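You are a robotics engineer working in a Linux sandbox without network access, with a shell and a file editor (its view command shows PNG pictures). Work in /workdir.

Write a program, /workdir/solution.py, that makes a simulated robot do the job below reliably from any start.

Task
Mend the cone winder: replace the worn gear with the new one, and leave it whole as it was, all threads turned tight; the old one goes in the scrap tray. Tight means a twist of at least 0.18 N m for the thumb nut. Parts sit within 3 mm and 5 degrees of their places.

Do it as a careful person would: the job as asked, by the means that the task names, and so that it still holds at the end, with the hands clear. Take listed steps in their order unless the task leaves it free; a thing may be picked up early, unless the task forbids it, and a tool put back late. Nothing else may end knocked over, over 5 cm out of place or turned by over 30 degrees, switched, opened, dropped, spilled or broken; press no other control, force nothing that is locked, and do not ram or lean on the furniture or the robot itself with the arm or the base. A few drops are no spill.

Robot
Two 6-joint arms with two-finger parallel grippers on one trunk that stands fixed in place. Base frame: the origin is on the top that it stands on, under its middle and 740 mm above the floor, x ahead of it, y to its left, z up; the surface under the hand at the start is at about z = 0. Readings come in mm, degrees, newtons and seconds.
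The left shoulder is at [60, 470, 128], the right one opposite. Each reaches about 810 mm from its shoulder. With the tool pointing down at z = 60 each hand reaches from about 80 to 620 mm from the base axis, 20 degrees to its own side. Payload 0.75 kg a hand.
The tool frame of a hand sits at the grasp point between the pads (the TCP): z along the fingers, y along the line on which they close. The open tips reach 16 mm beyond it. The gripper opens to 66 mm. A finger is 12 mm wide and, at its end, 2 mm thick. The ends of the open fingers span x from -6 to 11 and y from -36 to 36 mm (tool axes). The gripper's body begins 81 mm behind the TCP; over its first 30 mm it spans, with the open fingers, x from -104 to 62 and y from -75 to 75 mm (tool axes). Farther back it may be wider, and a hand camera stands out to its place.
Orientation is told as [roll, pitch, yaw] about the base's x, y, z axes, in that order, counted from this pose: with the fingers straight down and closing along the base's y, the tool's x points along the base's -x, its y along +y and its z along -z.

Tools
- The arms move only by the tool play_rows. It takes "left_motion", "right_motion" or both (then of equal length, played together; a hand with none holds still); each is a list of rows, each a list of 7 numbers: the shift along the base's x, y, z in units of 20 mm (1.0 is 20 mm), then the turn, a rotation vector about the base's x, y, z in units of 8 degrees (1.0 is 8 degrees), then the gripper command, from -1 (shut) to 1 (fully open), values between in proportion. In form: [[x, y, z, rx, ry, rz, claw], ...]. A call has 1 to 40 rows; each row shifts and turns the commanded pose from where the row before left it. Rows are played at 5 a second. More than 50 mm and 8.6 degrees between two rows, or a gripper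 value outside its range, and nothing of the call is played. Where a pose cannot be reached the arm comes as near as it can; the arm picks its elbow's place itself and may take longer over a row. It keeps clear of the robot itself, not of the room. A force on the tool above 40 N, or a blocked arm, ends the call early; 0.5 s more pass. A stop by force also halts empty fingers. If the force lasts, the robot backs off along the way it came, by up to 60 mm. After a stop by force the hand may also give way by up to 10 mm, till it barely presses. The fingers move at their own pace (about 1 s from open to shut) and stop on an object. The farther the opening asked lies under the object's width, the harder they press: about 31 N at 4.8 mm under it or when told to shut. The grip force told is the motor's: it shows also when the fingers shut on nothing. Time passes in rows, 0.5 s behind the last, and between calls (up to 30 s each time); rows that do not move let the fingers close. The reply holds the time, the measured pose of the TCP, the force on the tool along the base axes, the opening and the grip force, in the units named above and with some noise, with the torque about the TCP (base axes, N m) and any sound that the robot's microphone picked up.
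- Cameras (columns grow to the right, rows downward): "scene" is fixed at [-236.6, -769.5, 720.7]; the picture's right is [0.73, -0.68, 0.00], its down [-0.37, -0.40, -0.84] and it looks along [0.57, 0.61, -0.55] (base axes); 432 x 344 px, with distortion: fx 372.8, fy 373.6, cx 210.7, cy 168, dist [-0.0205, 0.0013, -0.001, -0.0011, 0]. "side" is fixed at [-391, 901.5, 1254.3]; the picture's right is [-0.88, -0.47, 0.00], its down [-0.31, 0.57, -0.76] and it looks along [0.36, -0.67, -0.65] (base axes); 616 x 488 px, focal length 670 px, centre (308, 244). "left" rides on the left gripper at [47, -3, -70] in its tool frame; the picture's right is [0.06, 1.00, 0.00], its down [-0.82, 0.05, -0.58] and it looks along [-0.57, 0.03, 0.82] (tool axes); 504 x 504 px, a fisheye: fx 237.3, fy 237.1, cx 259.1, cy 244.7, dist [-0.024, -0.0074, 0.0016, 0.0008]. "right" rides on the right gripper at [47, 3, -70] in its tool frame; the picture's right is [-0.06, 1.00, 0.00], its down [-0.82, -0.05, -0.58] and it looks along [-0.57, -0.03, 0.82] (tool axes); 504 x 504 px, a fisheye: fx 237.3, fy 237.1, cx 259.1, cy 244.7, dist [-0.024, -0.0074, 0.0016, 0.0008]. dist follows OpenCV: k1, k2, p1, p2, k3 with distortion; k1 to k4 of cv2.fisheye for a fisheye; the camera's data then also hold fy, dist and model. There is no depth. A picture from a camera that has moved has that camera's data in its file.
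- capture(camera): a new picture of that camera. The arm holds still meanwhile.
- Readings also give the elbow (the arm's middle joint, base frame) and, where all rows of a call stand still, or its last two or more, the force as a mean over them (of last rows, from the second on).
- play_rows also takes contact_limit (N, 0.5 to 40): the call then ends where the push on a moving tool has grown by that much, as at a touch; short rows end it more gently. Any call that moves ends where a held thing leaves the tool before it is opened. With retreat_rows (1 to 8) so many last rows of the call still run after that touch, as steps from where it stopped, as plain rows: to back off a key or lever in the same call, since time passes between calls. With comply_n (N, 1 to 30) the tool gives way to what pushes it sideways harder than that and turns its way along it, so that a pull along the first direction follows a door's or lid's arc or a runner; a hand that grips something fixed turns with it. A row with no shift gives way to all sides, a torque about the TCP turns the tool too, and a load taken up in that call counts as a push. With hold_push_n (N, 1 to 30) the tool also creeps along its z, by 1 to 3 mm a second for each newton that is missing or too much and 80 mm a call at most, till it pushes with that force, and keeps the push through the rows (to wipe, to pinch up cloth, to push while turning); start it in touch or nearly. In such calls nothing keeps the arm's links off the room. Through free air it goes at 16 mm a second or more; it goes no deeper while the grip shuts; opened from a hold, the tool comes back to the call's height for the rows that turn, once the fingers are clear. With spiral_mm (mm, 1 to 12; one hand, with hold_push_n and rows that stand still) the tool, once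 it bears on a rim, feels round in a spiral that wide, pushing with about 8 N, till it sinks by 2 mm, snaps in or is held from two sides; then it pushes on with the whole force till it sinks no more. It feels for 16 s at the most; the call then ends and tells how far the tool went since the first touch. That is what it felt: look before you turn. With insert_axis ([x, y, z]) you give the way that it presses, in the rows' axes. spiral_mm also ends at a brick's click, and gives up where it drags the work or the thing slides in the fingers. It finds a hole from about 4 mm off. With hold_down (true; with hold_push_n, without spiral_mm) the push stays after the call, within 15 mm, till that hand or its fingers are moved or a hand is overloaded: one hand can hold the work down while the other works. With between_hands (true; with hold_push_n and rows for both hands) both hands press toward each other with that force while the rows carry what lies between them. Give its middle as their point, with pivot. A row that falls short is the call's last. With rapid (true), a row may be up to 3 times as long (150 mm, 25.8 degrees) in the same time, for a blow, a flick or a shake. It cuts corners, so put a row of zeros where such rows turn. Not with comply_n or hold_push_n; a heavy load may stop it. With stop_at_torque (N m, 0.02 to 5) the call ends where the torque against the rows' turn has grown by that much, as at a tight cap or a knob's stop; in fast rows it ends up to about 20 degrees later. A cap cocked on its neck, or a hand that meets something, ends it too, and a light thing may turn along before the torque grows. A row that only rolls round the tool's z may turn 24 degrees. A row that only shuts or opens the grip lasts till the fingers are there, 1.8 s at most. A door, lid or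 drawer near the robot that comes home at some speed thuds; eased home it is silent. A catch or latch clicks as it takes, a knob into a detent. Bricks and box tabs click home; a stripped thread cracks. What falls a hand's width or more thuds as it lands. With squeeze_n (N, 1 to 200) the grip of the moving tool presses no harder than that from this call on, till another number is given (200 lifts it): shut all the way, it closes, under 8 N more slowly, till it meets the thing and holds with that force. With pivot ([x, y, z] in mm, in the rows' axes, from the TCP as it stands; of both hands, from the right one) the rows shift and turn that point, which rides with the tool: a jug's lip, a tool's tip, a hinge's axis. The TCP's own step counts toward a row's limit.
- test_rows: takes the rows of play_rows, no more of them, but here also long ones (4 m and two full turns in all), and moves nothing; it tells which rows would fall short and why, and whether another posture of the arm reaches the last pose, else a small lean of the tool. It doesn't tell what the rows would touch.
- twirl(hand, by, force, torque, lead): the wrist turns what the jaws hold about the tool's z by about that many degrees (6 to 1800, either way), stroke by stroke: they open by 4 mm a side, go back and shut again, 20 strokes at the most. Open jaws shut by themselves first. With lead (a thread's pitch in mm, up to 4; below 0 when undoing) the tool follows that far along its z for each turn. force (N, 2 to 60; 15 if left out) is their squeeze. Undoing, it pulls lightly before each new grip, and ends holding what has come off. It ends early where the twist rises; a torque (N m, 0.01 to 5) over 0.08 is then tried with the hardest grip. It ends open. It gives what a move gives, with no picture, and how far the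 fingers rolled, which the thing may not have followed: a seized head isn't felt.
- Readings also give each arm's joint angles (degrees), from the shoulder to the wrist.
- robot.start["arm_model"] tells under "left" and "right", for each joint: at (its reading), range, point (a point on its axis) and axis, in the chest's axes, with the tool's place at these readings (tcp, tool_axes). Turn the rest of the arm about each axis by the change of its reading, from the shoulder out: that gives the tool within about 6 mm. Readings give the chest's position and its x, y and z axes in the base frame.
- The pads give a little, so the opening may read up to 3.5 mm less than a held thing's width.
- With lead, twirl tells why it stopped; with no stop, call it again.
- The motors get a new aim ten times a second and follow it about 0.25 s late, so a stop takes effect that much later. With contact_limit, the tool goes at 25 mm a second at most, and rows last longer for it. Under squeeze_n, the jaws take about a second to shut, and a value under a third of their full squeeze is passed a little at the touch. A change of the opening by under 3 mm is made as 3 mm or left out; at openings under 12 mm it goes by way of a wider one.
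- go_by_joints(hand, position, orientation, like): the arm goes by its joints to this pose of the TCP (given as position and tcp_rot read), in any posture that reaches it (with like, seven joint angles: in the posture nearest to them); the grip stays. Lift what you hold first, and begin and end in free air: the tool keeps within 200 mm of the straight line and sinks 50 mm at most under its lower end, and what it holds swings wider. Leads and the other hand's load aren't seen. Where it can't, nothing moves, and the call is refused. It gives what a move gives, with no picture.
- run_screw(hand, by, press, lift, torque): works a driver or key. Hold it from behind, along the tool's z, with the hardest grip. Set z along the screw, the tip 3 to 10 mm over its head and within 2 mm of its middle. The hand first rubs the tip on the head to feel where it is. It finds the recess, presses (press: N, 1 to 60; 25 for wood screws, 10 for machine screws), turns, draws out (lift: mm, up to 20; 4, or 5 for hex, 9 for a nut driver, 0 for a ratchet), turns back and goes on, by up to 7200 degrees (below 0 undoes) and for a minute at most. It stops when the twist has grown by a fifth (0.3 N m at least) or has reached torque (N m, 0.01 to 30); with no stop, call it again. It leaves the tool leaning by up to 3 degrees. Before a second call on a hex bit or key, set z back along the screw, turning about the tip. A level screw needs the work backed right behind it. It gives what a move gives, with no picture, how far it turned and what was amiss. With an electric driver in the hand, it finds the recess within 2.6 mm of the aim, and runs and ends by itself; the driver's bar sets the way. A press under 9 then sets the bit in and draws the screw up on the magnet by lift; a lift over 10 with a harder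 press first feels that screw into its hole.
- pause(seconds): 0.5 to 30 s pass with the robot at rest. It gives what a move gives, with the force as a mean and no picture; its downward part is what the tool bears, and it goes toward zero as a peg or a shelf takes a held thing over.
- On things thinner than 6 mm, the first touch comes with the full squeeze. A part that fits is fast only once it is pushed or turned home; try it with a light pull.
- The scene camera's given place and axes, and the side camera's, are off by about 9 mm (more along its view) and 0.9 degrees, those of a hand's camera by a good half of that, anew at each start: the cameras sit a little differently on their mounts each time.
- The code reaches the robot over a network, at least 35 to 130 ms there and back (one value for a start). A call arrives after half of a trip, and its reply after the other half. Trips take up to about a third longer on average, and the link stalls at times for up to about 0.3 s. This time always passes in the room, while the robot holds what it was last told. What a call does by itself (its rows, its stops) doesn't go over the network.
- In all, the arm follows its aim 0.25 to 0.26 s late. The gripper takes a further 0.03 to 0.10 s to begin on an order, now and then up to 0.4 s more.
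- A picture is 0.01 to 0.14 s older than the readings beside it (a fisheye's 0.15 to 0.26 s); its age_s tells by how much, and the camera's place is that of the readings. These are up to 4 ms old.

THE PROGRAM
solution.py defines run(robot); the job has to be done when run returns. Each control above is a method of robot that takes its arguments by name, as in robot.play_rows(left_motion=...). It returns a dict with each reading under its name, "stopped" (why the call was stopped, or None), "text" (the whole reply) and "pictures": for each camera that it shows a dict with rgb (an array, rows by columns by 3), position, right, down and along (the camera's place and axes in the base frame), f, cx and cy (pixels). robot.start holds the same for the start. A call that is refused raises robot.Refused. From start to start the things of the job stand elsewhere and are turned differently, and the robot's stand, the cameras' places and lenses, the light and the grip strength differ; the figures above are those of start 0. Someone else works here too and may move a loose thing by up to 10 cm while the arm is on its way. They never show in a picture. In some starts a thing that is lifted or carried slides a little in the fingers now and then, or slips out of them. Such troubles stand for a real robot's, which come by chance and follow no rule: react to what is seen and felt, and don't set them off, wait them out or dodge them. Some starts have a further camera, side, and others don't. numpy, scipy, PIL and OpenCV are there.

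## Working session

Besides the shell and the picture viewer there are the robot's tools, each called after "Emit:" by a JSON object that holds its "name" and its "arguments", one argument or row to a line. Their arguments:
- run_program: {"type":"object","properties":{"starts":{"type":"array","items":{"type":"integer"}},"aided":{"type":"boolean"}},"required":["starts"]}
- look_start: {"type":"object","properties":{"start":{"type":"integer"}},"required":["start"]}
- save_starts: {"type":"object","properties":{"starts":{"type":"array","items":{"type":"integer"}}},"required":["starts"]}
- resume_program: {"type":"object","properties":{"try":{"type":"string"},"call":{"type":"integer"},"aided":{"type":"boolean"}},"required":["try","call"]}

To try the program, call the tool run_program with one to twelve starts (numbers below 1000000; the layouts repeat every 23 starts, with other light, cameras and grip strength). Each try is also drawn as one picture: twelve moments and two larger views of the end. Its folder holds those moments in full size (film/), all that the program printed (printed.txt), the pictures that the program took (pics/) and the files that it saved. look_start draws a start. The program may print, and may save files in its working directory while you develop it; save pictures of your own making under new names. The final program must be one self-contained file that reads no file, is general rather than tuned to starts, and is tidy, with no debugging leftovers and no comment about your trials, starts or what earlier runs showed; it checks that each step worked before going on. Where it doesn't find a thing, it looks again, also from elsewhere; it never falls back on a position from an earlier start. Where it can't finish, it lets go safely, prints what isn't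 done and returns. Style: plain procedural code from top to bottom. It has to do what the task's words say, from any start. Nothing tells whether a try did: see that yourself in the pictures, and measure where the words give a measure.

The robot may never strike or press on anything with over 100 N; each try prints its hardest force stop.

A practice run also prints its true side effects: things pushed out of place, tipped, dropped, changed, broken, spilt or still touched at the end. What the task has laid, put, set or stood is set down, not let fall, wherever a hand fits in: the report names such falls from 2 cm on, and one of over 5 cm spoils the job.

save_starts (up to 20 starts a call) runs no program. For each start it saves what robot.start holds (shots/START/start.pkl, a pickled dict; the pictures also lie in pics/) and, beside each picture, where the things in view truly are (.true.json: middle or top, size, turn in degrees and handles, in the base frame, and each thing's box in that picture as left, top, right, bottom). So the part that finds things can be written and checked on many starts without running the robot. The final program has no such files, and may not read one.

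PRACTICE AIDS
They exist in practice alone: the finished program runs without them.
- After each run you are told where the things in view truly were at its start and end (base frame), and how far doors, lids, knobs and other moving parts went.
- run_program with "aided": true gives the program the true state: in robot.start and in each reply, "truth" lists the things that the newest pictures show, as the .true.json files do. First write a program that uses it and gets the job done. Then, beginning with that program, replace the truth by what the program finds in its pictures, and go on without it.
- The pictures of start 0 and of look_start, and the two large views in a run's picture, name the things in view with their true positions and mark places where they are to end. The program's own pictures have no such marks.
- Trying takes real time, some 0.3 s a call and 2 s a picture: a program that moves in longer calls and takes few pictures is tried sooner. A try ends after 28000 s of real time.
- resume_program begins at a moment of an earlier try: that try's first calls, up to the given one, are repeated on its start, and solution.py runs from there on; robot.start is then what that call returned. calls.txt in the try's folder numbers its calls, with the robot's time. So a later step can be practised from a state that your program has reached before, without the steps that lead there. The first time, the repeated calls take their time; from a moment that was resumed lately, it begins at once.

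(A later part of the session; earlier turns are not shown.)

```bash
cd /workdir && cat dev/p5*.py
```

```text
# ---------------------------------------------------------------- moving among the things

TIP = np.array([3.6, 0, 16.0])  # the middle of the fingertips in the tool's frame
BODY = np.concatenate([s["corners"] for s in finger_shape(66)[-2:]])
SHOVED = 1.5  # by how many mm the winder may have slid on the board when it was touched
USUAL_YAW = {"left": 90.0, "right": -80.0}
SIDE = {"left": 1, "right": -1}
LOOKOUTS = [(-20, 210), (20, 330), (130, 150), (-110, 90), (100, 0), (-110, 330)]  # views that cover a hand's side


def tips(place, yaw, pitch=0.0):
    """The pose of a hand whose fingertips are at this place."""
    return down(place, yaw, pitch) @ pose(-TIP)


def separation(one, two, least):
    """How far apart two things are at least, if that is less than least. Each is given by its solids and its pose."""
    T = inv(one[1]) @ two[1]
    back, middles, radii = inv(T), apply(T, [b["middle"] for b in two[0]]), np.array([b["radius"] for b in two[0]])
    for a in one[0]:
        for number in np.flatnonzero(np.linalg.norm(middles - a["middle"], axis=1) - radii - a["radius"] < least):
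            b = two[0][number]
            apart = [((apply(M, far["corners"]) @ near["normals"].T).min(0) - near["offsets"]).max()
                     for near, far, M in ((a, b, T), (b, a, back))]
            least = min(least, max(apart))
    return least


def is_clear(hand, poses, margin, width=None, leave_out=None):
    """Whether the hand, with what it holds, keeps this far from everything else at all these poses."""
    own = [(finger_shape(width or float(reading(hand, "width"))), np.eye(4))]
    own += [(SHAPES[name], part["pose"]) for name, part in parts.items() if part["on"] == hand]
    things = [(SHAPES[name], frame_of(name))
              for name in parts if name not in ("board", leave_out) and place_of(name) != hand]
    things += [(SURROUNDINGS, np.eye(4)), (TRUNK, arms[hand]["frame"])]
    things += [(finger_shape(float(reading(other(hand), "width"))), hand_pose(other(hand)))]
    return all(separation((solids, T @ local), thing, margin) >= margin
               for T in poses for solids, local in own for thing in things)


def within_reach(hand, *poses):
    return all(posture(hand, T) is not None for T in poses)


def travel(hand, goal):
    """Goes to a pose in free air: straight up or down, across at a height that is clear and within reach, and to the pose."""
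    start = hand_pose(hand)
    low, level = sorted((start[2, 3], goal[2, 3]))
    for margin in (14, 7, 2):
        for height in [*np.arange(level, 280, 10), *np.arange(level - 10, low, -10), low]:
            ends = [raised(T, height - T[2, 3]) for T in (start, goal)]
            corners = [T for T, end in zip(ends, (start, goal)) if abs(height - end[2, 3]) > 1]
            spare = [raised(T, 5) for T in corners]
            if is_clear(hand, ends, margin) and within_reach(hand, *spare) and is_clear(hand, line(hand, *ends, 18), margin):
                log("travel", hand, start[:3, 3].round(), goal[:3, 3].round(), round(yaw_of(goal)), "at", round(height))
                go(hand, *corners, goal)
                if arms[hand]["rows"] > 400:  # the commanded pose strays a little with every row, and more at a stop
                    swing(hand, goal)
                return
    raise Mishap(f"the {hand} hand has no clear way")


def stand_aside(hand):
    goal = down((20, SIDE[hand] * 230, 195), USUAL_YAW[hand] / 2)
    if size(gap(hand_pose(hand), goal)) > 25:
        travel(hand, goal)


def lower(hand, goal, speed=4.0, **options):
    """Moves the hand straight to a pose, giving way to what it meets. Returns how far above it the hand stays."""
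    stopped = follow(hand, line(hand, hand_pose(hand), goal, speed), free=False, **options)
    if stopped:
        raise Mishap(f"the {hand} arm was stopped ({stopped})")
    return hand_pose(hand)[2, 3] - goal[2, 3]


def touch_down(hand, goal):
    """Lowers the hand till it, or what it holds, bears on what is expected at this pose."""
    return any(lower(hand, raised(goal, -depth)) > 1.5 for depth in (2, 5, 8, 11))


def view_of(hand, place, turn, heights):
    """A pose within reach from which the hand's camera looks down on a place, or on one as near to it as it can."""
    shoulder = apply(arms[hand]["frame"], arms[hand]["points"][1])
    for share in np.arange(0, 0.4, 0.06):
        for height in heights:
            for more in (0, 45, -45, 90, -90, 180):
                above = np.r_[place + share * (shoulder[:2] - place), height]
                view = down(above, USUAL_YAW[hand] + turn + more) @ pose((-35, 0, 0))
                if within_reach(hand, view, raised(view, 25)) and is_clear(hand, [view], 15):
                    return view
    return None


def reach_view(hand, view):
    try:
        travel(hand, view)
    except Mishap as trouble:
        check_hold(hand)
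        print(f"Looking from elsewhere, as {trouble}")
        return False
    return True


def locate(hand, name):
    """Looks for a part: where it was last, around there, and then all over the hand's side. Returns whether it was found.

    What is like the part from afar is looked at again from straight above.
    """
    last = middle_of(name, frame_of(name))[:2] if name in parts else session["last seen"].get(name)
    places = [] if last is None else [last + shift for shift in ((0, 0), (-70, 70), (70, -70), (70, 70), (-70, -70))]
    places += [np.array([x, SIDE[hand] * y]) for x, y in LOOKOUTS]
    hints, heights = [], (190, 160, 130) if name == "bridge" else (130, 155, 180)
    if not load_of(hand):
        set_opening(hand, 66)
    while places:
        place = places.pop(0)
        view = view_of(hand, place, 50 * SIDE[hand] * -sum(size(hint - place) < 30 for hint in hints[:-1]), heights)
        if view is None or not reach_view(hand, view):
            continue
        pic = look(hand)
        if name in parts and confirm(pic, name):
            return True
        found = search(pic, name, place)
        if found:
            sure, holder, T = found
            hint = middle_of(name, T)[:2]
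            if sure:
                note(name, holder, T)
                if holder == "base" or size(hint - place) < 45:
                    return True
            if sum(size(hint - earlier) < 30 for earlier in hints) < 3 and len(hints) < 9:
                hints.append(hint)
                places.insert(0, hint)
    return False


# ---------------------------------------------------------------- taking and putting the parts

# A grip: the point between the pads in the part's frame, how far the fingertips go past it, the opening before and
# while it is held, the yaws of the hand (None for any), the least and the most that it may lean from the part's axis,
# and by how much all that is rolled round the part's y.
Grip = namedtuple("Grip", "centre depth opening width yaws leans rolled", defaults=[0])
GEAR_GRIPS = [Grip((0, 0, 17), 6, 44, 20.7, None, (0, 50)), Grip((0, 0, 4), 4, 66, 61.5, None, (60, 180))]
GRIPS = {  # the first grip is the one for fitting the part, the others serve to stand it up
    "worn gear": GEAR_GRIPS, "new gear": GEAR_GRIPS,
    "bridge": [Grip((0, 22, 6.5), 4, 44, 29.4, (90, -90), (0, 60)),
               *[Grip((10 * side, 22, 5), 5, 26, 9.4, (90, -90), (0, 60), 90 * side) for side in (1, -1)]],
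    "nut": [Grip((0, 0, 10), 6, 44, 25.7, None, (0, 180))],
    "head": [Grip((0, 0, 14.5), 5, 56, 34.8, None, (0, 120))],
    "crank": [Grip((0, 0, 12), 5, 44, 25.0, (90, -90), (0, 60)), Grip((0, 38.1, 41), 4, 36, 15.5, (0, 180), (30, 120))],
}
MOST_LEAN = {"worn gear": 30, "new gear": 14, "bridge": 14, "nut": 4, "head": 20, "crank": 24}  # in the fingers, for fitting
HAND_FOR = {"worn gear": "right", "new gear": "right", "bridge": "left", "nut": "left", "head": "right", "crank": "left"}
PARKING = {"worn gear": (-10, -180), "new gear": (-10, -180), "bridge": (130, 120), "nut": (70, 215), "head": (100, -160),
           "crank": (-10, 205)}


def holding(grip, yaw, pitch=0.0):
    """The pose, in a part's frame, of a hand that has this grip on it."""
    return pose(grip.centre, grip.rolled * Y) @ tips((0, 0, 0), yaw, pitch) @ pose(grip.depth * Z)


def choose_grip(hand, name):
    """A grip and the hand's pose for it in the part's frame: as upright as may be, within reach and clear of other things."""
    T, choices = frame_of(name), []
    fingertips, floor = [TIP + (x, y, 0) for x in (-5, 5) for y in (-15, 15)], max(lowest(T, CORNERS[name]), 0.6)
    for number, grip in enumerate(GRIPS[name]):
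        lean = np.degrees(np.arctan2(T[2, 1], T[2, 0])) if angle_between(T[:3, 2], Z) > 20 else USUAL_YAW[hand] - yaw_of(T)
        for yaw in grip.yaws or lean + np.arange(0, 360, 15):
            for pitch in [p for p in range(-175, 181, 5) if grip.leans[0] <= abs(p) <= grip.leans[1]]:
                at = T @ holding(grip, yaw, pitch)
                tilt, slant = angle_between(at[:3, 2], -Z), abs(90 - angle_between(at[:3, 1], Z))
                at = raised(at, max(0, floor + 2 - lowest(at, fingertips)))
                if tilt < 56 and slant < (50 if name == "bridge" else 32) and lowest(at, BODY) > MAT_Z + 7:
                    cost = max(tilt, abs(pitch)) + 0.5 * slant + 0.1 * abs(wrapped(yaw_of(at) - USUAL_YAW[hand]))
                    choices.append((cost + 30 * bool(number), grip, at))
    choices.sort(key=lambda choice: choice[0])
    for margin, tried in ((7, choices[:40]), (2, choices)):
        for _, grip, at in tried:
            way = [at, raised(at, 15), at @ pose(-20 * Z), at @ pose(-55 * Z)]
            if is_clear(hand, way, margin, grip.opening, name) and within_reach(hand, way[0], way[-1], raised(at, 45)):
                return grip, inv(T) @ at
    return None


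def shut(hand, name, grip):
    arms[hand]["grip"] = grip
    found = set_opening(hand, 0)
    status(hand, "shut " + name)
    if place_of(name) == "base":
        session["drift"] = SHOVED
    session["untouched"].discard(name)
    if abs(found - grip.width) > max(1.5, 0.07 * grip.width):
        set_opening(hand, grip.opening)
        lose(name)
        raise Mishap(f"the fingers shut to {found:.0f} mm on the {name}")


def close_on(hand, name, grip, local):
    """Comes down on a part, checking on the way where it is, and shuts the fingers on it."""
    set_opening(hand, grip.opening)
    travel(hand, frame_of(name) @ local @ pose(-55 * Z))
    for back in (55, 20):
        if back < 55:
            go(hand, frame_of(name) @ local @ pose(-back * Z), speed=14)
        pic, before = look(hand), frame_of(name)
        if place_of(name) == "room":
            if not confirm(pic, name):
                raise Mishap(f"the {name} is not where it was")
            spun = turn_of(inv(before) @ frame_of(name))[2]
            local = pose(turn=-spun * Z) @ local if name in ROUND else local
    arrive(hand, frame_of(name) @ local, TIP, across=0.8)
    shut(hand, name, grip)
    T = inv(hand_pose(hand)) @ frame_of(name)
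    parts[name] = {"on": hand, "pose": moved(T, -apply(T, grip.centre)[1] * Y)}


def has_dropped(hand):
    """Whether a part that the hand is to hold has left its fingers."""
    return load_of(hand) is not None and reading(hand, "width") < 10


def check_hold(hand):
    if has_dropped(hand):
        raise Mishap(f"the {load_of(hand)} has slipped out of the fingers")


def fit_held(pic, name):
    """Fits a held part where it was in the fingers; failing that, also turned between them and slid a little or far."""
    before = frame_of(name)
    about = hand_pose(pic["hand"]) @ pose(TIP - 4 * Z)
    spin = 4 if name == "crank" else 0.7  # the fingers do not square up a round hub
    best = refit(pic, name, before, about, (1.5, 0.5, 1.5, 0.7, 2, spin))
    little = [about[:3, :3] @ (x, 0, z) for x in (0, -7, 7) for z in (0, 6)]
    far = [-slide * before[:3, 2] for slide in range(10, int(np.ptp(CORNERS[name][:, 2])) - 15, 4)]
    for slides in (little, far):
        if best[1] < (0.8 if name == "nut" else 0.7) and slides:
            guesses = [about @ pose(turn=tilt * Y) @ inv(about) @ moved(before, slide)
                       for slide in slides for tilt in (0, -9, 9, -20, 20)]
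            fits = [refit(pic, name, guess, about, (4, 0.7, 6, 5, 7, spin), (16, 10, 6, 3, 2, 2)) for guess in guesses]
            found = max(fits, key=lambda found: found[1] * min(found[0], 60))
            best = found if found[1] > best[1] + 0.1 else best
    return best


def check_grip(hand, name):
    """Looks how a part sits in the fingers, and where the hand is. Returns whether it is held well enough to be fitted."""
    pic = look(hand)
    check_hold(hand)
    _, share, T = fit_held(pic, name)
    log("grip", name, _, round(share, 2), gap(parts[name]["pose"], inv(hand_pose(hand)) @ T), round(angle_between(T[:3, 2], -hand_pose(hand)[:3, 2])))
    note(name, hand, T)
    upright = angle_between(parts[name]["pose"][:3, 2], -Z) < MOST_LEAN[name]
    as_meant = hand == HAND_FOR[name] and abs(reading(hand, "width") - GRIPS[name][0].width) < 2.5
    return upright and as_meant and share > 0.35


def carrying(name, T, yaw):
    """The hand's pose that puts the held part at pose T; a round part is turned so that the hand has this yaw."""
    back = inv(parts[name]["pose"])
    return T @ pose(turn=(yaw - yaw_of(T @ back) if name in ROUND else 0) * Z) @ back


def let_go(hand, name, holder):
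    """Opens the fingers and draws them back till they are past the part."""
    relax(hand)
    within = TIP[2] - lowest(parts[name]["pose"], CORNERS[name])
    note(name, holder, frame_of(name))
    set_opening(hand, arms[hand]["grip"].opening)
    go(hand, hand_pose(hand) @ pose(-max(35, within + 8) * Z), speed=12)


def set_down(hand, name, goal, into=None):
    """Carries the held part to where the hand has this pose, till it bears."""
    local = parts[name]["pose"]
    travel(hand, raised(goal, 16))
    check_grip(hand, name)
    if into and not confirm(look(hand), into):
        raise Mishap(f"the {into} is not where it was")
    goal = raised(goal, lowest(goal @ local, CORNERS[name]) - lowest(goal @ parts[name]["pose"], CORNERS[name]))
    if size(gap(local, parts[name]["pose"])[3:]) > 6:
        raise Mishap(f"the {name} has turned in the fingers")
    go(hand, raised(goal, 4), speed=5)
    if into:  # the tray is light and slides when it is pressed on
        lower(hand, raised(goal, -1))
    elif not touch_down(hand, goal):
        raise Mishap(f"the {name} did not come to rest")
    status(hand, "down " + name)


def standing(hand, name):
    """The turn in which to put the held part down: as nearly upright as the hand can lean for over the board."""
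    first = arms[hand]["grip"] == GRIPS[name][0]
    upright, back = pose(turn=RESTS[name][0][0] if first else np.zeros(3)), inv(parts[name]["pose"])
    _, across, fingers = (upright @ back)[:3, :3].T
    axis, most = across * np.copysign(1, np.cross(fingers, -Z) @ across), 56
    if arms[hand]["grip"].rolled:
        axis, most = unit(np.cross(fingers, -Z)), 34
    for short in range(0, 180, 3):
        T = pose(turn=short * axis) @ upright
        if lowest(T @ back, BODY) > lowest(T, CORNERS[name]) + 7 and angle_between((T @ back)[:3, 2], -Z) < most:
            return T, first and short < 4
    raise Mishap(f"the {name} cannot be put down as it is held")


def parking_place(hand, name, turn):
    """The hand's pose that puts the held part, turned so, on a free place of the board which its own hand can reach."""
    back, owner = inv(parts[name]["pose"]), HAND_FOR[name]
    yaws = [yaw_of(hand_pose(hand))] + [USUAL_YAW[hand] + more for more in (0, 90, -90, 180)]
    spins = [yaw - yaw_of(turn @ back) for yaw in yaws] if name != "bridge" else [0, 180, 90, -90]
    places = [np.array([x, y]) for x in range(-50, 191, 15) for y in range(-405, 256, 15)]
    places.sort(key=lambda place: size(place - PARKING[name]))
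    for margin, place in [(margin, place) for margin in (20, 8) for place in places]:
        if not within_reach(owner, down((*place, 90), USUAL_YAW[owner])):
            continue
        for spin in spins:
            T = pose(turn=spin * Z) @ turn
            T = moved(T, np.r_[place - middle_of(name, T)[:2], MAT_Z - lowest(T, CORNERS[name])])
            x, y = apply(T, CORNERS[name])[:, :2].T
            goal, on_board = T @ back, x.min() > -68 and x.max() < 198 and y.max() < 272
            free = on_board and is_clear(hand, [raised(goal, 12)], margin, arms[hand]["grip"].opening)
            if free and within_reach(hand, goal, raised(goal, 80)):
                return goal
    raise Unfinished(f"there is no free place for the {name}")


def park(hand, name):
    """Stands the held part on the board. One that has to settle by itself must be looked for afresh."""
    turn, steady = standing(hand, name)
    set_down(hand, name, parking_place(hand, name, turn))
    let_go(hand, name, "room")
    if not steady:
        lose(name)


def make_way(hand, name):
    """Readies a hand for a part: it puts down any other, and the other hand, if empty, stands aside."""
    if not load_of(other(hand)):
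        stand_aside(other(hand))
    if load_of(hand) not in (None, name):
        park(hand, load_of(hand))


def find(name):
    """Finds a part that is lost, with whichever hand's camera."""
    for hand in (HAND_FOR.get(name, "right"), other(HAND_FOR.get(name, "right"))):
        if name not in parts:
            make_way(hand, name)
            locate(hand, name)
    if name not in parts:
        raise Unfinished(f"the {name} was not found")


def lift_clear(hand, name):
    """Lifts the held part off the ground, or slowly and straight off its pin."""
    off, start = off_seat(name, frame_of(name)), hand_pose(hand)
    rise = max(12, ENTRIES[name] + 10 - off[2]) if size(off[:2]) < 6 else 12
    for height in [height for height in (6, 16, 32) if height < rise - 8] + [rise]:
        lower(hand, raised(start, height))


def take(name):
    """Gets a part into its own hand, or into the other if only that can get at it. Returns the hand."""
    for hand in (HAND_FOR[name], other(HAND_FOR[name])):
        if place_of(name) not in HANDS:
            make_way(hand, name)
            choice = (place_of(name) == "base" or locate(hand, name)) and choose_grip(hand, name)
            if choice:
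                close_on(hand, name, *choice)
    if place_of(name) not in HANDS:
        raise Unfinished(f"neither hand can get at the {name}" if name in parts else f"the {name} was not found")
    lift_clear(place_of(name), name)
    return place_of(name)


def fetch(name):
    """Gets a part into its own hand, held well. One that has fallen over, or lies out of reach, is first put down aright."""
    for _ in range(6):
        hand = take(name)
        if check_grip(hand, name):
            return make_way(hand, name)
        park(hand, name)
    raise Unfinished(f"the {name} could not be stood up")


FEELING = [(0, 0)] + [radius * np.array([np.cos(a), np.sin(a)]) for radius in (1.2, 2.4) for a in np.arange(6) * np.pi / 3]


def height_over_seat(name):
    return (frame_of(name) - SEATS[name])[2, 3]


def seating(name, yaw, height, shift=(0, 0)):
    return carrying(name, moved(frame_of("base") @ SEATS[name], np.r_[shift, height]), yaw)


def thread(name, yaw):
    """Brings the held part's hole over the end of its pin or shaft and a few mm down it."""
    hand, entry = HAND_FOR[name], ENTRIES[name]
    travel(hand, seating(name, yaw, entry + 20))
    if not check_grip(hand, name):
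        raise Mishap(f"the {name} has turned in the fingers")
    arrive(hand, seating(name, yaw, entry), parts[name]["pose"][:3, 3], 9, across=1.2, along=2)
    for shift in FEELING:
        if not check_grip(hand, name):
            raise Mishap(f"the {name} has turned in the fingers")
        trim(hand, seating(name, yaw, entry, shift), parts[name]["pose"][:3, 3], 3, about=0.4 if name == "bridge" else 1.5)
        log("over", name, off_seat(name, frame_of(name))); truth(name, "base")
        for _ in range(2):
            if height_over_seat(name) > entry - 2.5:
                sink(hand, height_over_seat(name) - entry + 4)
                log("sunk", name, off_seat(name, frame_of(name)), reading(hand, "force"))
        if height_over_seat(name) < entry - 2:
            return
        relax(hand)
        sink(hand, -4)
    park(hand, name)
    raise Mishap(f"the {name} did not go onto its pin")


def leave_seated(name):
    """Lets go of a part on the winder and looks whether it sits in its place."""
    hand, session["drift"] = HAND_FOR[name], SHOVED
    let_go(hand, name, "base")
    count, share, T = fit_seated(look(hand), name)
    off = off_seat(name, T)
    log("seated", name, count, round(share, 2), off); truth(name, "base")
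    if share < 0.3:
        lose(name)
        raise Mishap(f"the {name} is not seen in its place")
    if convincing(name, count, share) and (size(off[:3]) > 2.6 or size(off[3:]) > 4):
        note(name, "base", T)
        raise Mishap(f"the {name} does not sit in its place")
    parts[name]["pose"] = SEATS[name]
```

```bash
cd /workdir && cat dev/p6*.py; cat dev/mk.sh dev/final.py dev/dk.py dev/e27.py dev/e21.py
```

```text
# ---------------------------------------------------------------- the steps of the job


def begin():
    """Finds the winder and calibrates both arms on it."""
    seated = ["worn gear", "bridge", "nut", "head", "crank"]
    session.update({"untouched": set(seated[1:]), "errors": np.zeros(39), "sightings": [], "drift": 0.03, "last seen": {}})
    parts.update({name: {"on": "room", "pose": np.eye(4)} for name in ("board", "base")})
    parts.update({name: {"on": "base", "pose": SEATS[name]} for name in seated})
    winder = guess_winder(list(session["robot"].start["pictures"].values()), pose((260, 20, 0)), 180, np.arange(-30, 31, 5))
    for arm in arms.values():
        arm.update({"frame": inv(winder), "first frame": inv(winder), "offsets": np.zeros(6), "grip": GRIPS["nut"][0]})
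    go("left", down((60, 230, 215)))
    get_bearings("right", [down((20, -70, 200)), down((20, -70, 190), -45), down((0, -90, 190), -85, 25),
                           down((0, -70, 185), 60), down((0, -80, 185), 170)])
    stand_aside("right")
    get_bearings("left", [down((20, 40, 215)), down((0, 60, 190), -100), down((20, 60, 190), 45), down((0, 40, 175), 85, 20)])


def steady_winder(hand):
    """Presses the winder down by its nut, since it is light enough to come up with what is pulled off it."""
    local = tips((0, 4, 84.6), 85, 20) if hand == "left" else tips((0, -4, 85.5), -85, 35)
    set_opening(hand, 16)
    travel(hand, raised(frame_of("base") @ local, 18))
    look(hand)
    arrive(hand, raised(frame_of("base") @ local, 3), TIP, across=1.5, along=2)
    if not touch_down(hand, frame_of("base") @ local):
        raise Mishap(f"the {hand} hand did not meet the nut")
    follow(hand, [hand_pose(hand)] * 2, free=False, force=(0, 0, -12))
    status(hand, "steady")


def pull_off(name, yaw, pitch):
    """Pulls the head or the crank off its shaft and stands it on the board."""
    hand, helper, grip = HAND_FOR[name], other(HAND_FOR[name]), GRIPS[name][0]
    find(name)
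    if place_of(name) == "base":
        if size(hand_pose(hand)[:2, 3]) < 170:
            stand_aside(hand)
        steady_winder(helper)
        close_on(hand, name, grip, holding(grip, yaw, pitch))
        start = hand_pose(hand)
        for force in (12, 18, 24, 30):
            if lower(hand, raised(start, 26), 5, force=force * Z) > -8:
                break
        status(hand, "pull")
        relax(hand)
        check_grip(hand, name)
        if height_over_seat(name) < LOOSE[name]:
            let_go(hand, name, "base")
            raise Mishap(f"the {name} does not come off")
        relax(helper)
        go(helper, hand_pose(helper) @ pose(-60 * Z), speed=14)
        stand_aside(helper)
    park(take(name), name)


STROKE = 330  # degrees by which the wrist turns the nut at a time
PITCH = 1.25  # mm by which it moves along its thread in a full turn


def nut_yaw(hand, wrist):
    """The yaw of a hand over the nut whose last joint is at this angle, counted clockwise."""
    goal = frame_of("base") @ SEATS["nut"] @ holding(GRIPS["nut"][0], 0)
    return arms[hand]["spin"] * joints_for(hand, goal, ELBOW_UP)[5] + yaw_of(goal) - wrist


def grip_seated_nut(hand, wrist):
    """Shuts the fingers on the nut on its pin, with the wrist at this angle."""
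    grip, yaw = GRIPS["nut"][0], nut_yaw(hand, wrist)

    def goal():
        return pose(frame_of("nut")[:3, 3]) @ holding(grip, yaw)

    set_opening(hand, grip.opening)
    near = size(apply(hand_pose(hand), TIP) - apply(goal(), TIP)) < 8
    if near:
        roll(hand, wrist - arms[hand]["spin"] * arms[hand]["q"][5])
    else:
        travel(hand, raised(goal(), 25))
    pic = look(hand)
    _, share, T = max((fit_seated(pic, "nut", 0, height) for height in (0, 2.5, 5, 7.5)), key=lambda found: found[0])
    log("nut at", _, round(share, 2), off_seat("nut", T), round(height_over_seat("nut"), 1))
    if share < 0.4:
        lose("nut")
        raise Mishap("the nut is not on its pin")
    if share > 0.65:
        parts["nut"]["pose"] = raised(SEATS["nut"], np.clip(off_seat("nut", T)[2], 0, LOOSE["nut"]))
    (trim if near else arrive)(hand, goal(), TIP, across=0.9, along=1.8, about=5)
    shut(hand, "nut", grip)


def turn_nut(hand, angle):
    """Turns the nut on its pin, clockwise if the angle is above 0. Returns the twist in N m that it then resists with,
    which includes the wrist's own friction of up to 0.1."""
    stopped = twist(hand, angle, TIP)
    if stopped:
        raise Mishap(f"the nut did not turn ({stopped})")
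    parts["nut"]["pose"] = raised(SEATS["nut"], np.clip(height_over_seat("nut") - angle / 360 * PITCH, 0, LOOSE["nut"]))
    session["drift"] = SHOVED
    DEV.setdefault("twists", []).append(round(float(-reading(hand, "moment") @ read_pose(hand)[:3, 2]), 2))
    return -reading(hand, "moment") @ read_pose(hand)[:3, 2]


def follows_a_pull(hand, start):
    """Whether what the hand holds comes up from where the hand had this pose, when it is pulled lightly."""
    relax(hand)
    sink(hand, -10)
    status(hand, "pull")
    relax(hand)
    return hand_pose(hand)[2, 3] > start[2, 3] + 4


def take_nut_off(hand):
    """Undoes the nut stroke by stroke till it follows a light pull, and stands it on the board."""
    find("nut")
    make_way(hand, "nut")
    for _ in range(12):
        if place_of("nut") != "base":
            return park(take("nut"), "nut")
        grip_seated_nut(hand, STROKE / 2)
        start, held = hand_pose(hand), inv(hand_pose(hand)) @ frame_of("nut")
        for _ in range(3):
            turn_nut(hand, -STROKE / 3)
            status(hand, "twisted")
            if height_over_seat("nut") > LOOSE["nut"] - 1.5 and follows_a_pull(hand, start):
                parts["nut"] = {"on": hand, "pose": moved(held, -held[1, 3] * Y)}
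                break
        relax(hand)
    raise Mishap("the nut does not come off")


def start_nut(hand):
    """Sets the nut on its pin and gives it the first turn."""
    fetch("nut")
    thread("nut", nut_yaw(hand, -STROKE / 2))
    relax(hand)
    sink(hand, 2)
    start = hand_pose(hand)
    stopped = twist(hand, STROKE, apply(parts["nut"]["pose"], GRIPS["nut"][0].centre), stop_at_torque=0.25)
    status(hand, "twisted"); truth("nut")
    if stopped:
        roll(hand, -STROKE / 2 - arms[hand]["spin"] * arms[hand]["q"][5])
    if follows_a_pull(hand, start):
        park(take("nut"), "nut")
        raise Mishap("the nut did not take the thread")
    parts["nut"] = {"on": "base", "pose": raised(SEATS["nut"], LOOSE["nut"] - PITCH)}


def tighten_nut(hand):
    """Turns the nut on in small steps, till the fingers are about to slip over its flutes. Returns whether it came tight."""
    grip_seated_nut(hand, 0)
    twists = [0.0]
    while len(twists) < 24 and sorted(twists)[-2:][0] < 0.38:
        twists.append(turn_nut(hand, 2))
    log("tighten", np.array(twists)); DEV["twists"] = []
    relax(hand)
    return sorted(twists)[-2] > 0.31


def put_nut_on(hand):
    """Runs the nut down in short steps, so that the fingers do not slip far when it bears, and then turns it tight."""
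    find("nut")
    make_way(hand, "nut")
    if place_of("nut") != "base":
        start_nut(hand)
    for _ in range(12):
        grip_seated_nut(hand, -STROKE / 2)
        DEV["twists"] = []
        bears = any(turn_nut(hand, 20) > 0.22 for _ in range(STROKE // 20))
        status(hand, f"twisted {DEV['twists']}")
        relax(hand)
        if bears and tighten_nut(hand):
            return leave_seated("nut")
    raise Mishap("the nut does not come tight")


def press_on(name):
    """Presses the head or the crank onto its shaft, harder and harder till it snaps home."""
    hand, snaps = HAND_FOR[name], session["snaps"]
    find(name)
    make_way(hand, name)
    choice = place_of(name) == "base" and choose_grip(hand, name)
    if choice:
        close_on(hand, name, *choice)
    else:
        fetch(name)
        thread(name, USUAL_YAW[hand])
    for force in range(6, 55, 6):
        snapped = session["snaps"] > snaps
        lower(hand, seating(name, USUAL_YAW[hand], 0), 3, force=-force * Z)
        status(hand, f"press {force} {height_over_seat(name):.1f}")
        if snapped or size(reading(hand, "force")) > 31:
            break
    if session["snaps"] == snaps and follows_a_pull(hand, hand_pose(hand)):
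        raise Mishap(f"the {name} did not snap home")
    leave_seated(name)


def take_bridge_off(hand):
    """Lifts the bridge off and rests it on the board. The hand stays on it till it goes back."""
    fetch("bridge")
    set_down(hand, "bridge", parking_place(hand, "bridge", np.eye(4)))
    relax(hand)


def is_scrapped():
    middle = apply(inv(frame_of("tray")), middle_of("worn gear", frame_of("worn gear")))
    return np.abs(middle[:2]).max() < 25 and middle[2] < 28


def scrap_worn_gear(hand):
    find("worn gear")
    find("tray")
    if place_of("worn gear") == "room" and is_scrapped() and not choose_grip(hand, "worn gear"):
        return
    fetch("worn gear")
    if not locate(hand, "tray"):
        raise Mishap("the tray was not found")
    set_down(hand, "worn gear", carrying("worn gear", frame_of("tray") @ pose(4 * Z), USUAL_YAW[hand]), "tray")
    let_go(hand, "worn gear", "room")
    if not (confirm(look(hand), "worn gear") and is_scrapped()):
        raise Mishap("the worn gear is not seen in the tray")


def fit_loose(name):
    """Puts the new gear or the bridge in its place."""
    hand = HAND_FOR[name]
    fetch(name)
    thread(name, USUAL_YAW[hand])
    for height in np.arange(ENTRIES[name] - 12, 3, -12):
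        lower(hand, seating(name, USUAL_YAW[hand], height))
    touch_down(hand, seating(name, USUAL_YAW[hand], 0))
    status(hand, f"in {height_over_seat(name):.1f}")
    if height_over_seat(name) > 5:
        raise Mishap(f"the {name} does not go down")
    leave_seated(name)


def finish(hand):
    """Makes sure that the worn gear is still in the tray, and takes the hands away."""
    make_way(hand, "tray")
    if not (locate(hand, "tray") and locate(hand, "worn gear") and is_scrapped()):
        scrap_worn_gear(hand)
    stand_aside(hand)


# ---------------------------------------------------------------- the job


def recover():
    """After a mishap: notes what has left the fingers, and takes the empty hands out of the way."""
    for hand in HANDS:
        relax(hand)
        if has_dropped(hand):
            lose(load_of(hand))
    for hand in sorted(HANDS, key=lambda hand: -hand_pose(hand)[2, 3]):
        if not load_of(hand):
            set_opening(hand, arms[hand]["grip"].opening)
            if hand_pose(hand)[2, 3] < 170:
                lower(hand, raised(hand_pose(hand), 30), 8)
            stand_aside(hand)


def persist(step, *arguments):
    """Does a step, going on from wherever a mishap leaves it."""
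    for attempt in range(8):
        try:
            if attempt:
                recover()
            return step(*arguments)
        except (Mishap, session["robot"].Refused, ValueError, cv2.error) as trouble:
            print(f"Mishap: {trouble}")
    raise Unfinished("it went wrong too often")


def give_up():
    """Puts down what the hands hold and takes them away, as far as that can be done."""
    for hand in HANDS:
        for action in (recover, lambda: load_of(hand) and park(hand, load_of(hand)), lambda: stand_aside(hand)):
            try:
                action()
            except Exception as trouble:
                print(f"While letting go: {trouble}")


STEPS = [
    ("find the winder", begin),
    ("find the new gear", find, "new gear"),
    ("find the scrap tray", find, "tray"),
    ("take the head off", pull_off, "head", -85, 30),
    ("take the crank off", pull_off, "crank", 90, 10),
    ("take the nut off", take_nut_off, "left"),
    ("take the bridge off", take_bridge_off, "left"),
    ("put the worn gear in the tray", scrap_worn_gear, "right"),
    ("put the new gear in", fit_loose, "new gear"),
    ("put the bridge back", fit_loose, "bridge"),
    ("put the nut back and turn it tight", put_nut_on, "left"),
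    ("put the head back", press_on, "head"),
    ("put the crank back", press_on, "crank"),
    ("check the tray and take the hands away", finish, "right"),
]


def run(robot):
    session.update(robot=robot, reply=robot.start, snaps=0)
    for hand in HANDS:
        set_up_arm(hand)
    for number, (_, step, *arguments) in enumerate(STEPS):
        try:
            persist(step, *arguments)
        except Exception as trouble:
            give_up()
            print(f"Stopped, as {trouble}. Not done: " + "; ".join(title for title, *_ in STEPS[number:]) + ".")
            return
    print("The cone winder is mended, and the worn gear is in the scrap tray.")
#!/bin/bash
# mk.sh [extra.py ...]; env FROM="run step", UNTIL=step
cd /workdir; cat dev/p1_vision.py dev/p2_shapes.py dev/p3_arm.py dev/p4_look.py dev/p5_handle.py dev/p6_job.py dev/hooks.py > solution.py
if [ -n "$FROM" ]; then set -- "$@"; r=${FROM% *}; s=${FROM#* }; echo "DEV['from'] = ('$r', $s)" >> solution.py
  t=$(grep "STATE $s " runs/$r/log.txt | awk '{print $4}'); echo "resume $r call $(awk -v t=$t '$2<=t+0.051{n=$1}END{print n}' runs/$r/calls.txt)"; fi
if [ -n "$UNTIL" ]; then echo "DEV['until'] = $UNTIL" >> solution.py; fi
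for f in "$@"; do cat $f >> solution.py; done
python3 -m py_compile solution.py && rm -rf __pycache__
import re
s=''.join(open(f'/workdir/dev/{f}.py').read() for f in ('p1_vision','p2_shapes','p3_arm','p4_look','p5_handle','p6_job'))
out=[l for l in s.split('\n') if not re.match(r'\s*(log\(|keep\(|status\(|truth\(|DEV\b)',l)]
s='\n'.join(out)
assert not re.search(r'(?<![.\w])(log|keep|status|truth)\(|DEV',s)
open('/workdir/solution.py','w').write(s)
compile(s,'solution.py','exec')
print(len(out),'lines; longest',max(map(len,out)))
import sys; sys.path.insert(0,"/workdir/dev")
from dv import *
import pickle,glob
for f in ('p2_shapes','p3_arm','p4_look','p5_handle','p6_job'): exec(open(f'/workdir/dev/{f}.py').read())
def loadk(path):
    d=pickle.load(open(path,'rb')); d['rgb']=cv2.imdecode(d['png'],1); d['image']=d['rgb'].astype(np.float32); d['name']=path
    d['fingers']=finger_shape(d['width']); return d
def ks(run): return sorted(glob.glob(f'/workdir/runs/{run}/k*.pkl'))
def plane(pic,T,z,x0,x1,y0,y1,res=0.125):
    xs=np.arange(x0,x1,res); ys=np.arange(y0,y1,res); P=np.stack(np.meshgrid(xs,ys,[z]),-1)[:,:,0]
    return sample(pic['rgb'],project(pic,apply(T,P)))[:,:,::-1].copy()

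def log(*a): print(*a)
def keep(p): pass
def enter(p):
    """make the offline state equal to that of picture p"""
    global hand_pose, reading
    parts.clear(); parts.update({k:dict(v) for k,v in p['parts'].items()}); session['untouched']=p.get('seated',p.get('untouched',set()))
    hand_pose=lambda h:p['hands'][h]
    reading=lambda h,n:p['widths'][h]
exec(open("/workdir/dev/dk.py").read())
np.set_printoptions(precision=2, suppress=True, linewidth=200)
def log(*a): pass
def matcol(p):
    px=np.stack(np.meshgrid(np.arange(6,504,14.),np.arange(6,504,14.)),-1).reshape(-1,2); px=px[in_view(p,px)]
    d,pa,th=cast(scene_of(p),rays(p,px)); c=sample(p['image'],px[None])[0]
    return [np.median(c[th==n],0) if (th==n).sum()>15 else np.full(3,np.nan) for n in ('board',p['hand'])]
if __name__=='__main__':
  for run in sys.argv[1:]:
    run=run.split('/')[-1]; out={'left':[],'right':[]}
    for k in ks(run)[::2]:
        p=loadk(k); enter(p); out[p['hand']].append(matcol(p)[0])
    print(run,*[f"{h} {np.nanpercentile(np.array(v)[:,1],[0,50,100]).round()} {np.nanmedian(v,0).round()}" for h,v in out.items()],flush=True)
from dk import *
run=sys.argv[1]; sel=[int(a) for a in sys.argv[2].split(',')]
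K=ks(run); K={int(k.split('_')[-1][:-4]):k for k in K}
ims=[loadk(K[i])['rgb'][:,:,::-1] for i in sel]
cols=int(sys.argv[3])
while len(ims)%cols: ims.append(ims[0]*0)
cv2.imwrite('/workdir/v/a1.png',np.vstack([np.hstack(ims[i:i+cols]) for i in range(0,len(ims),cols)]))
```

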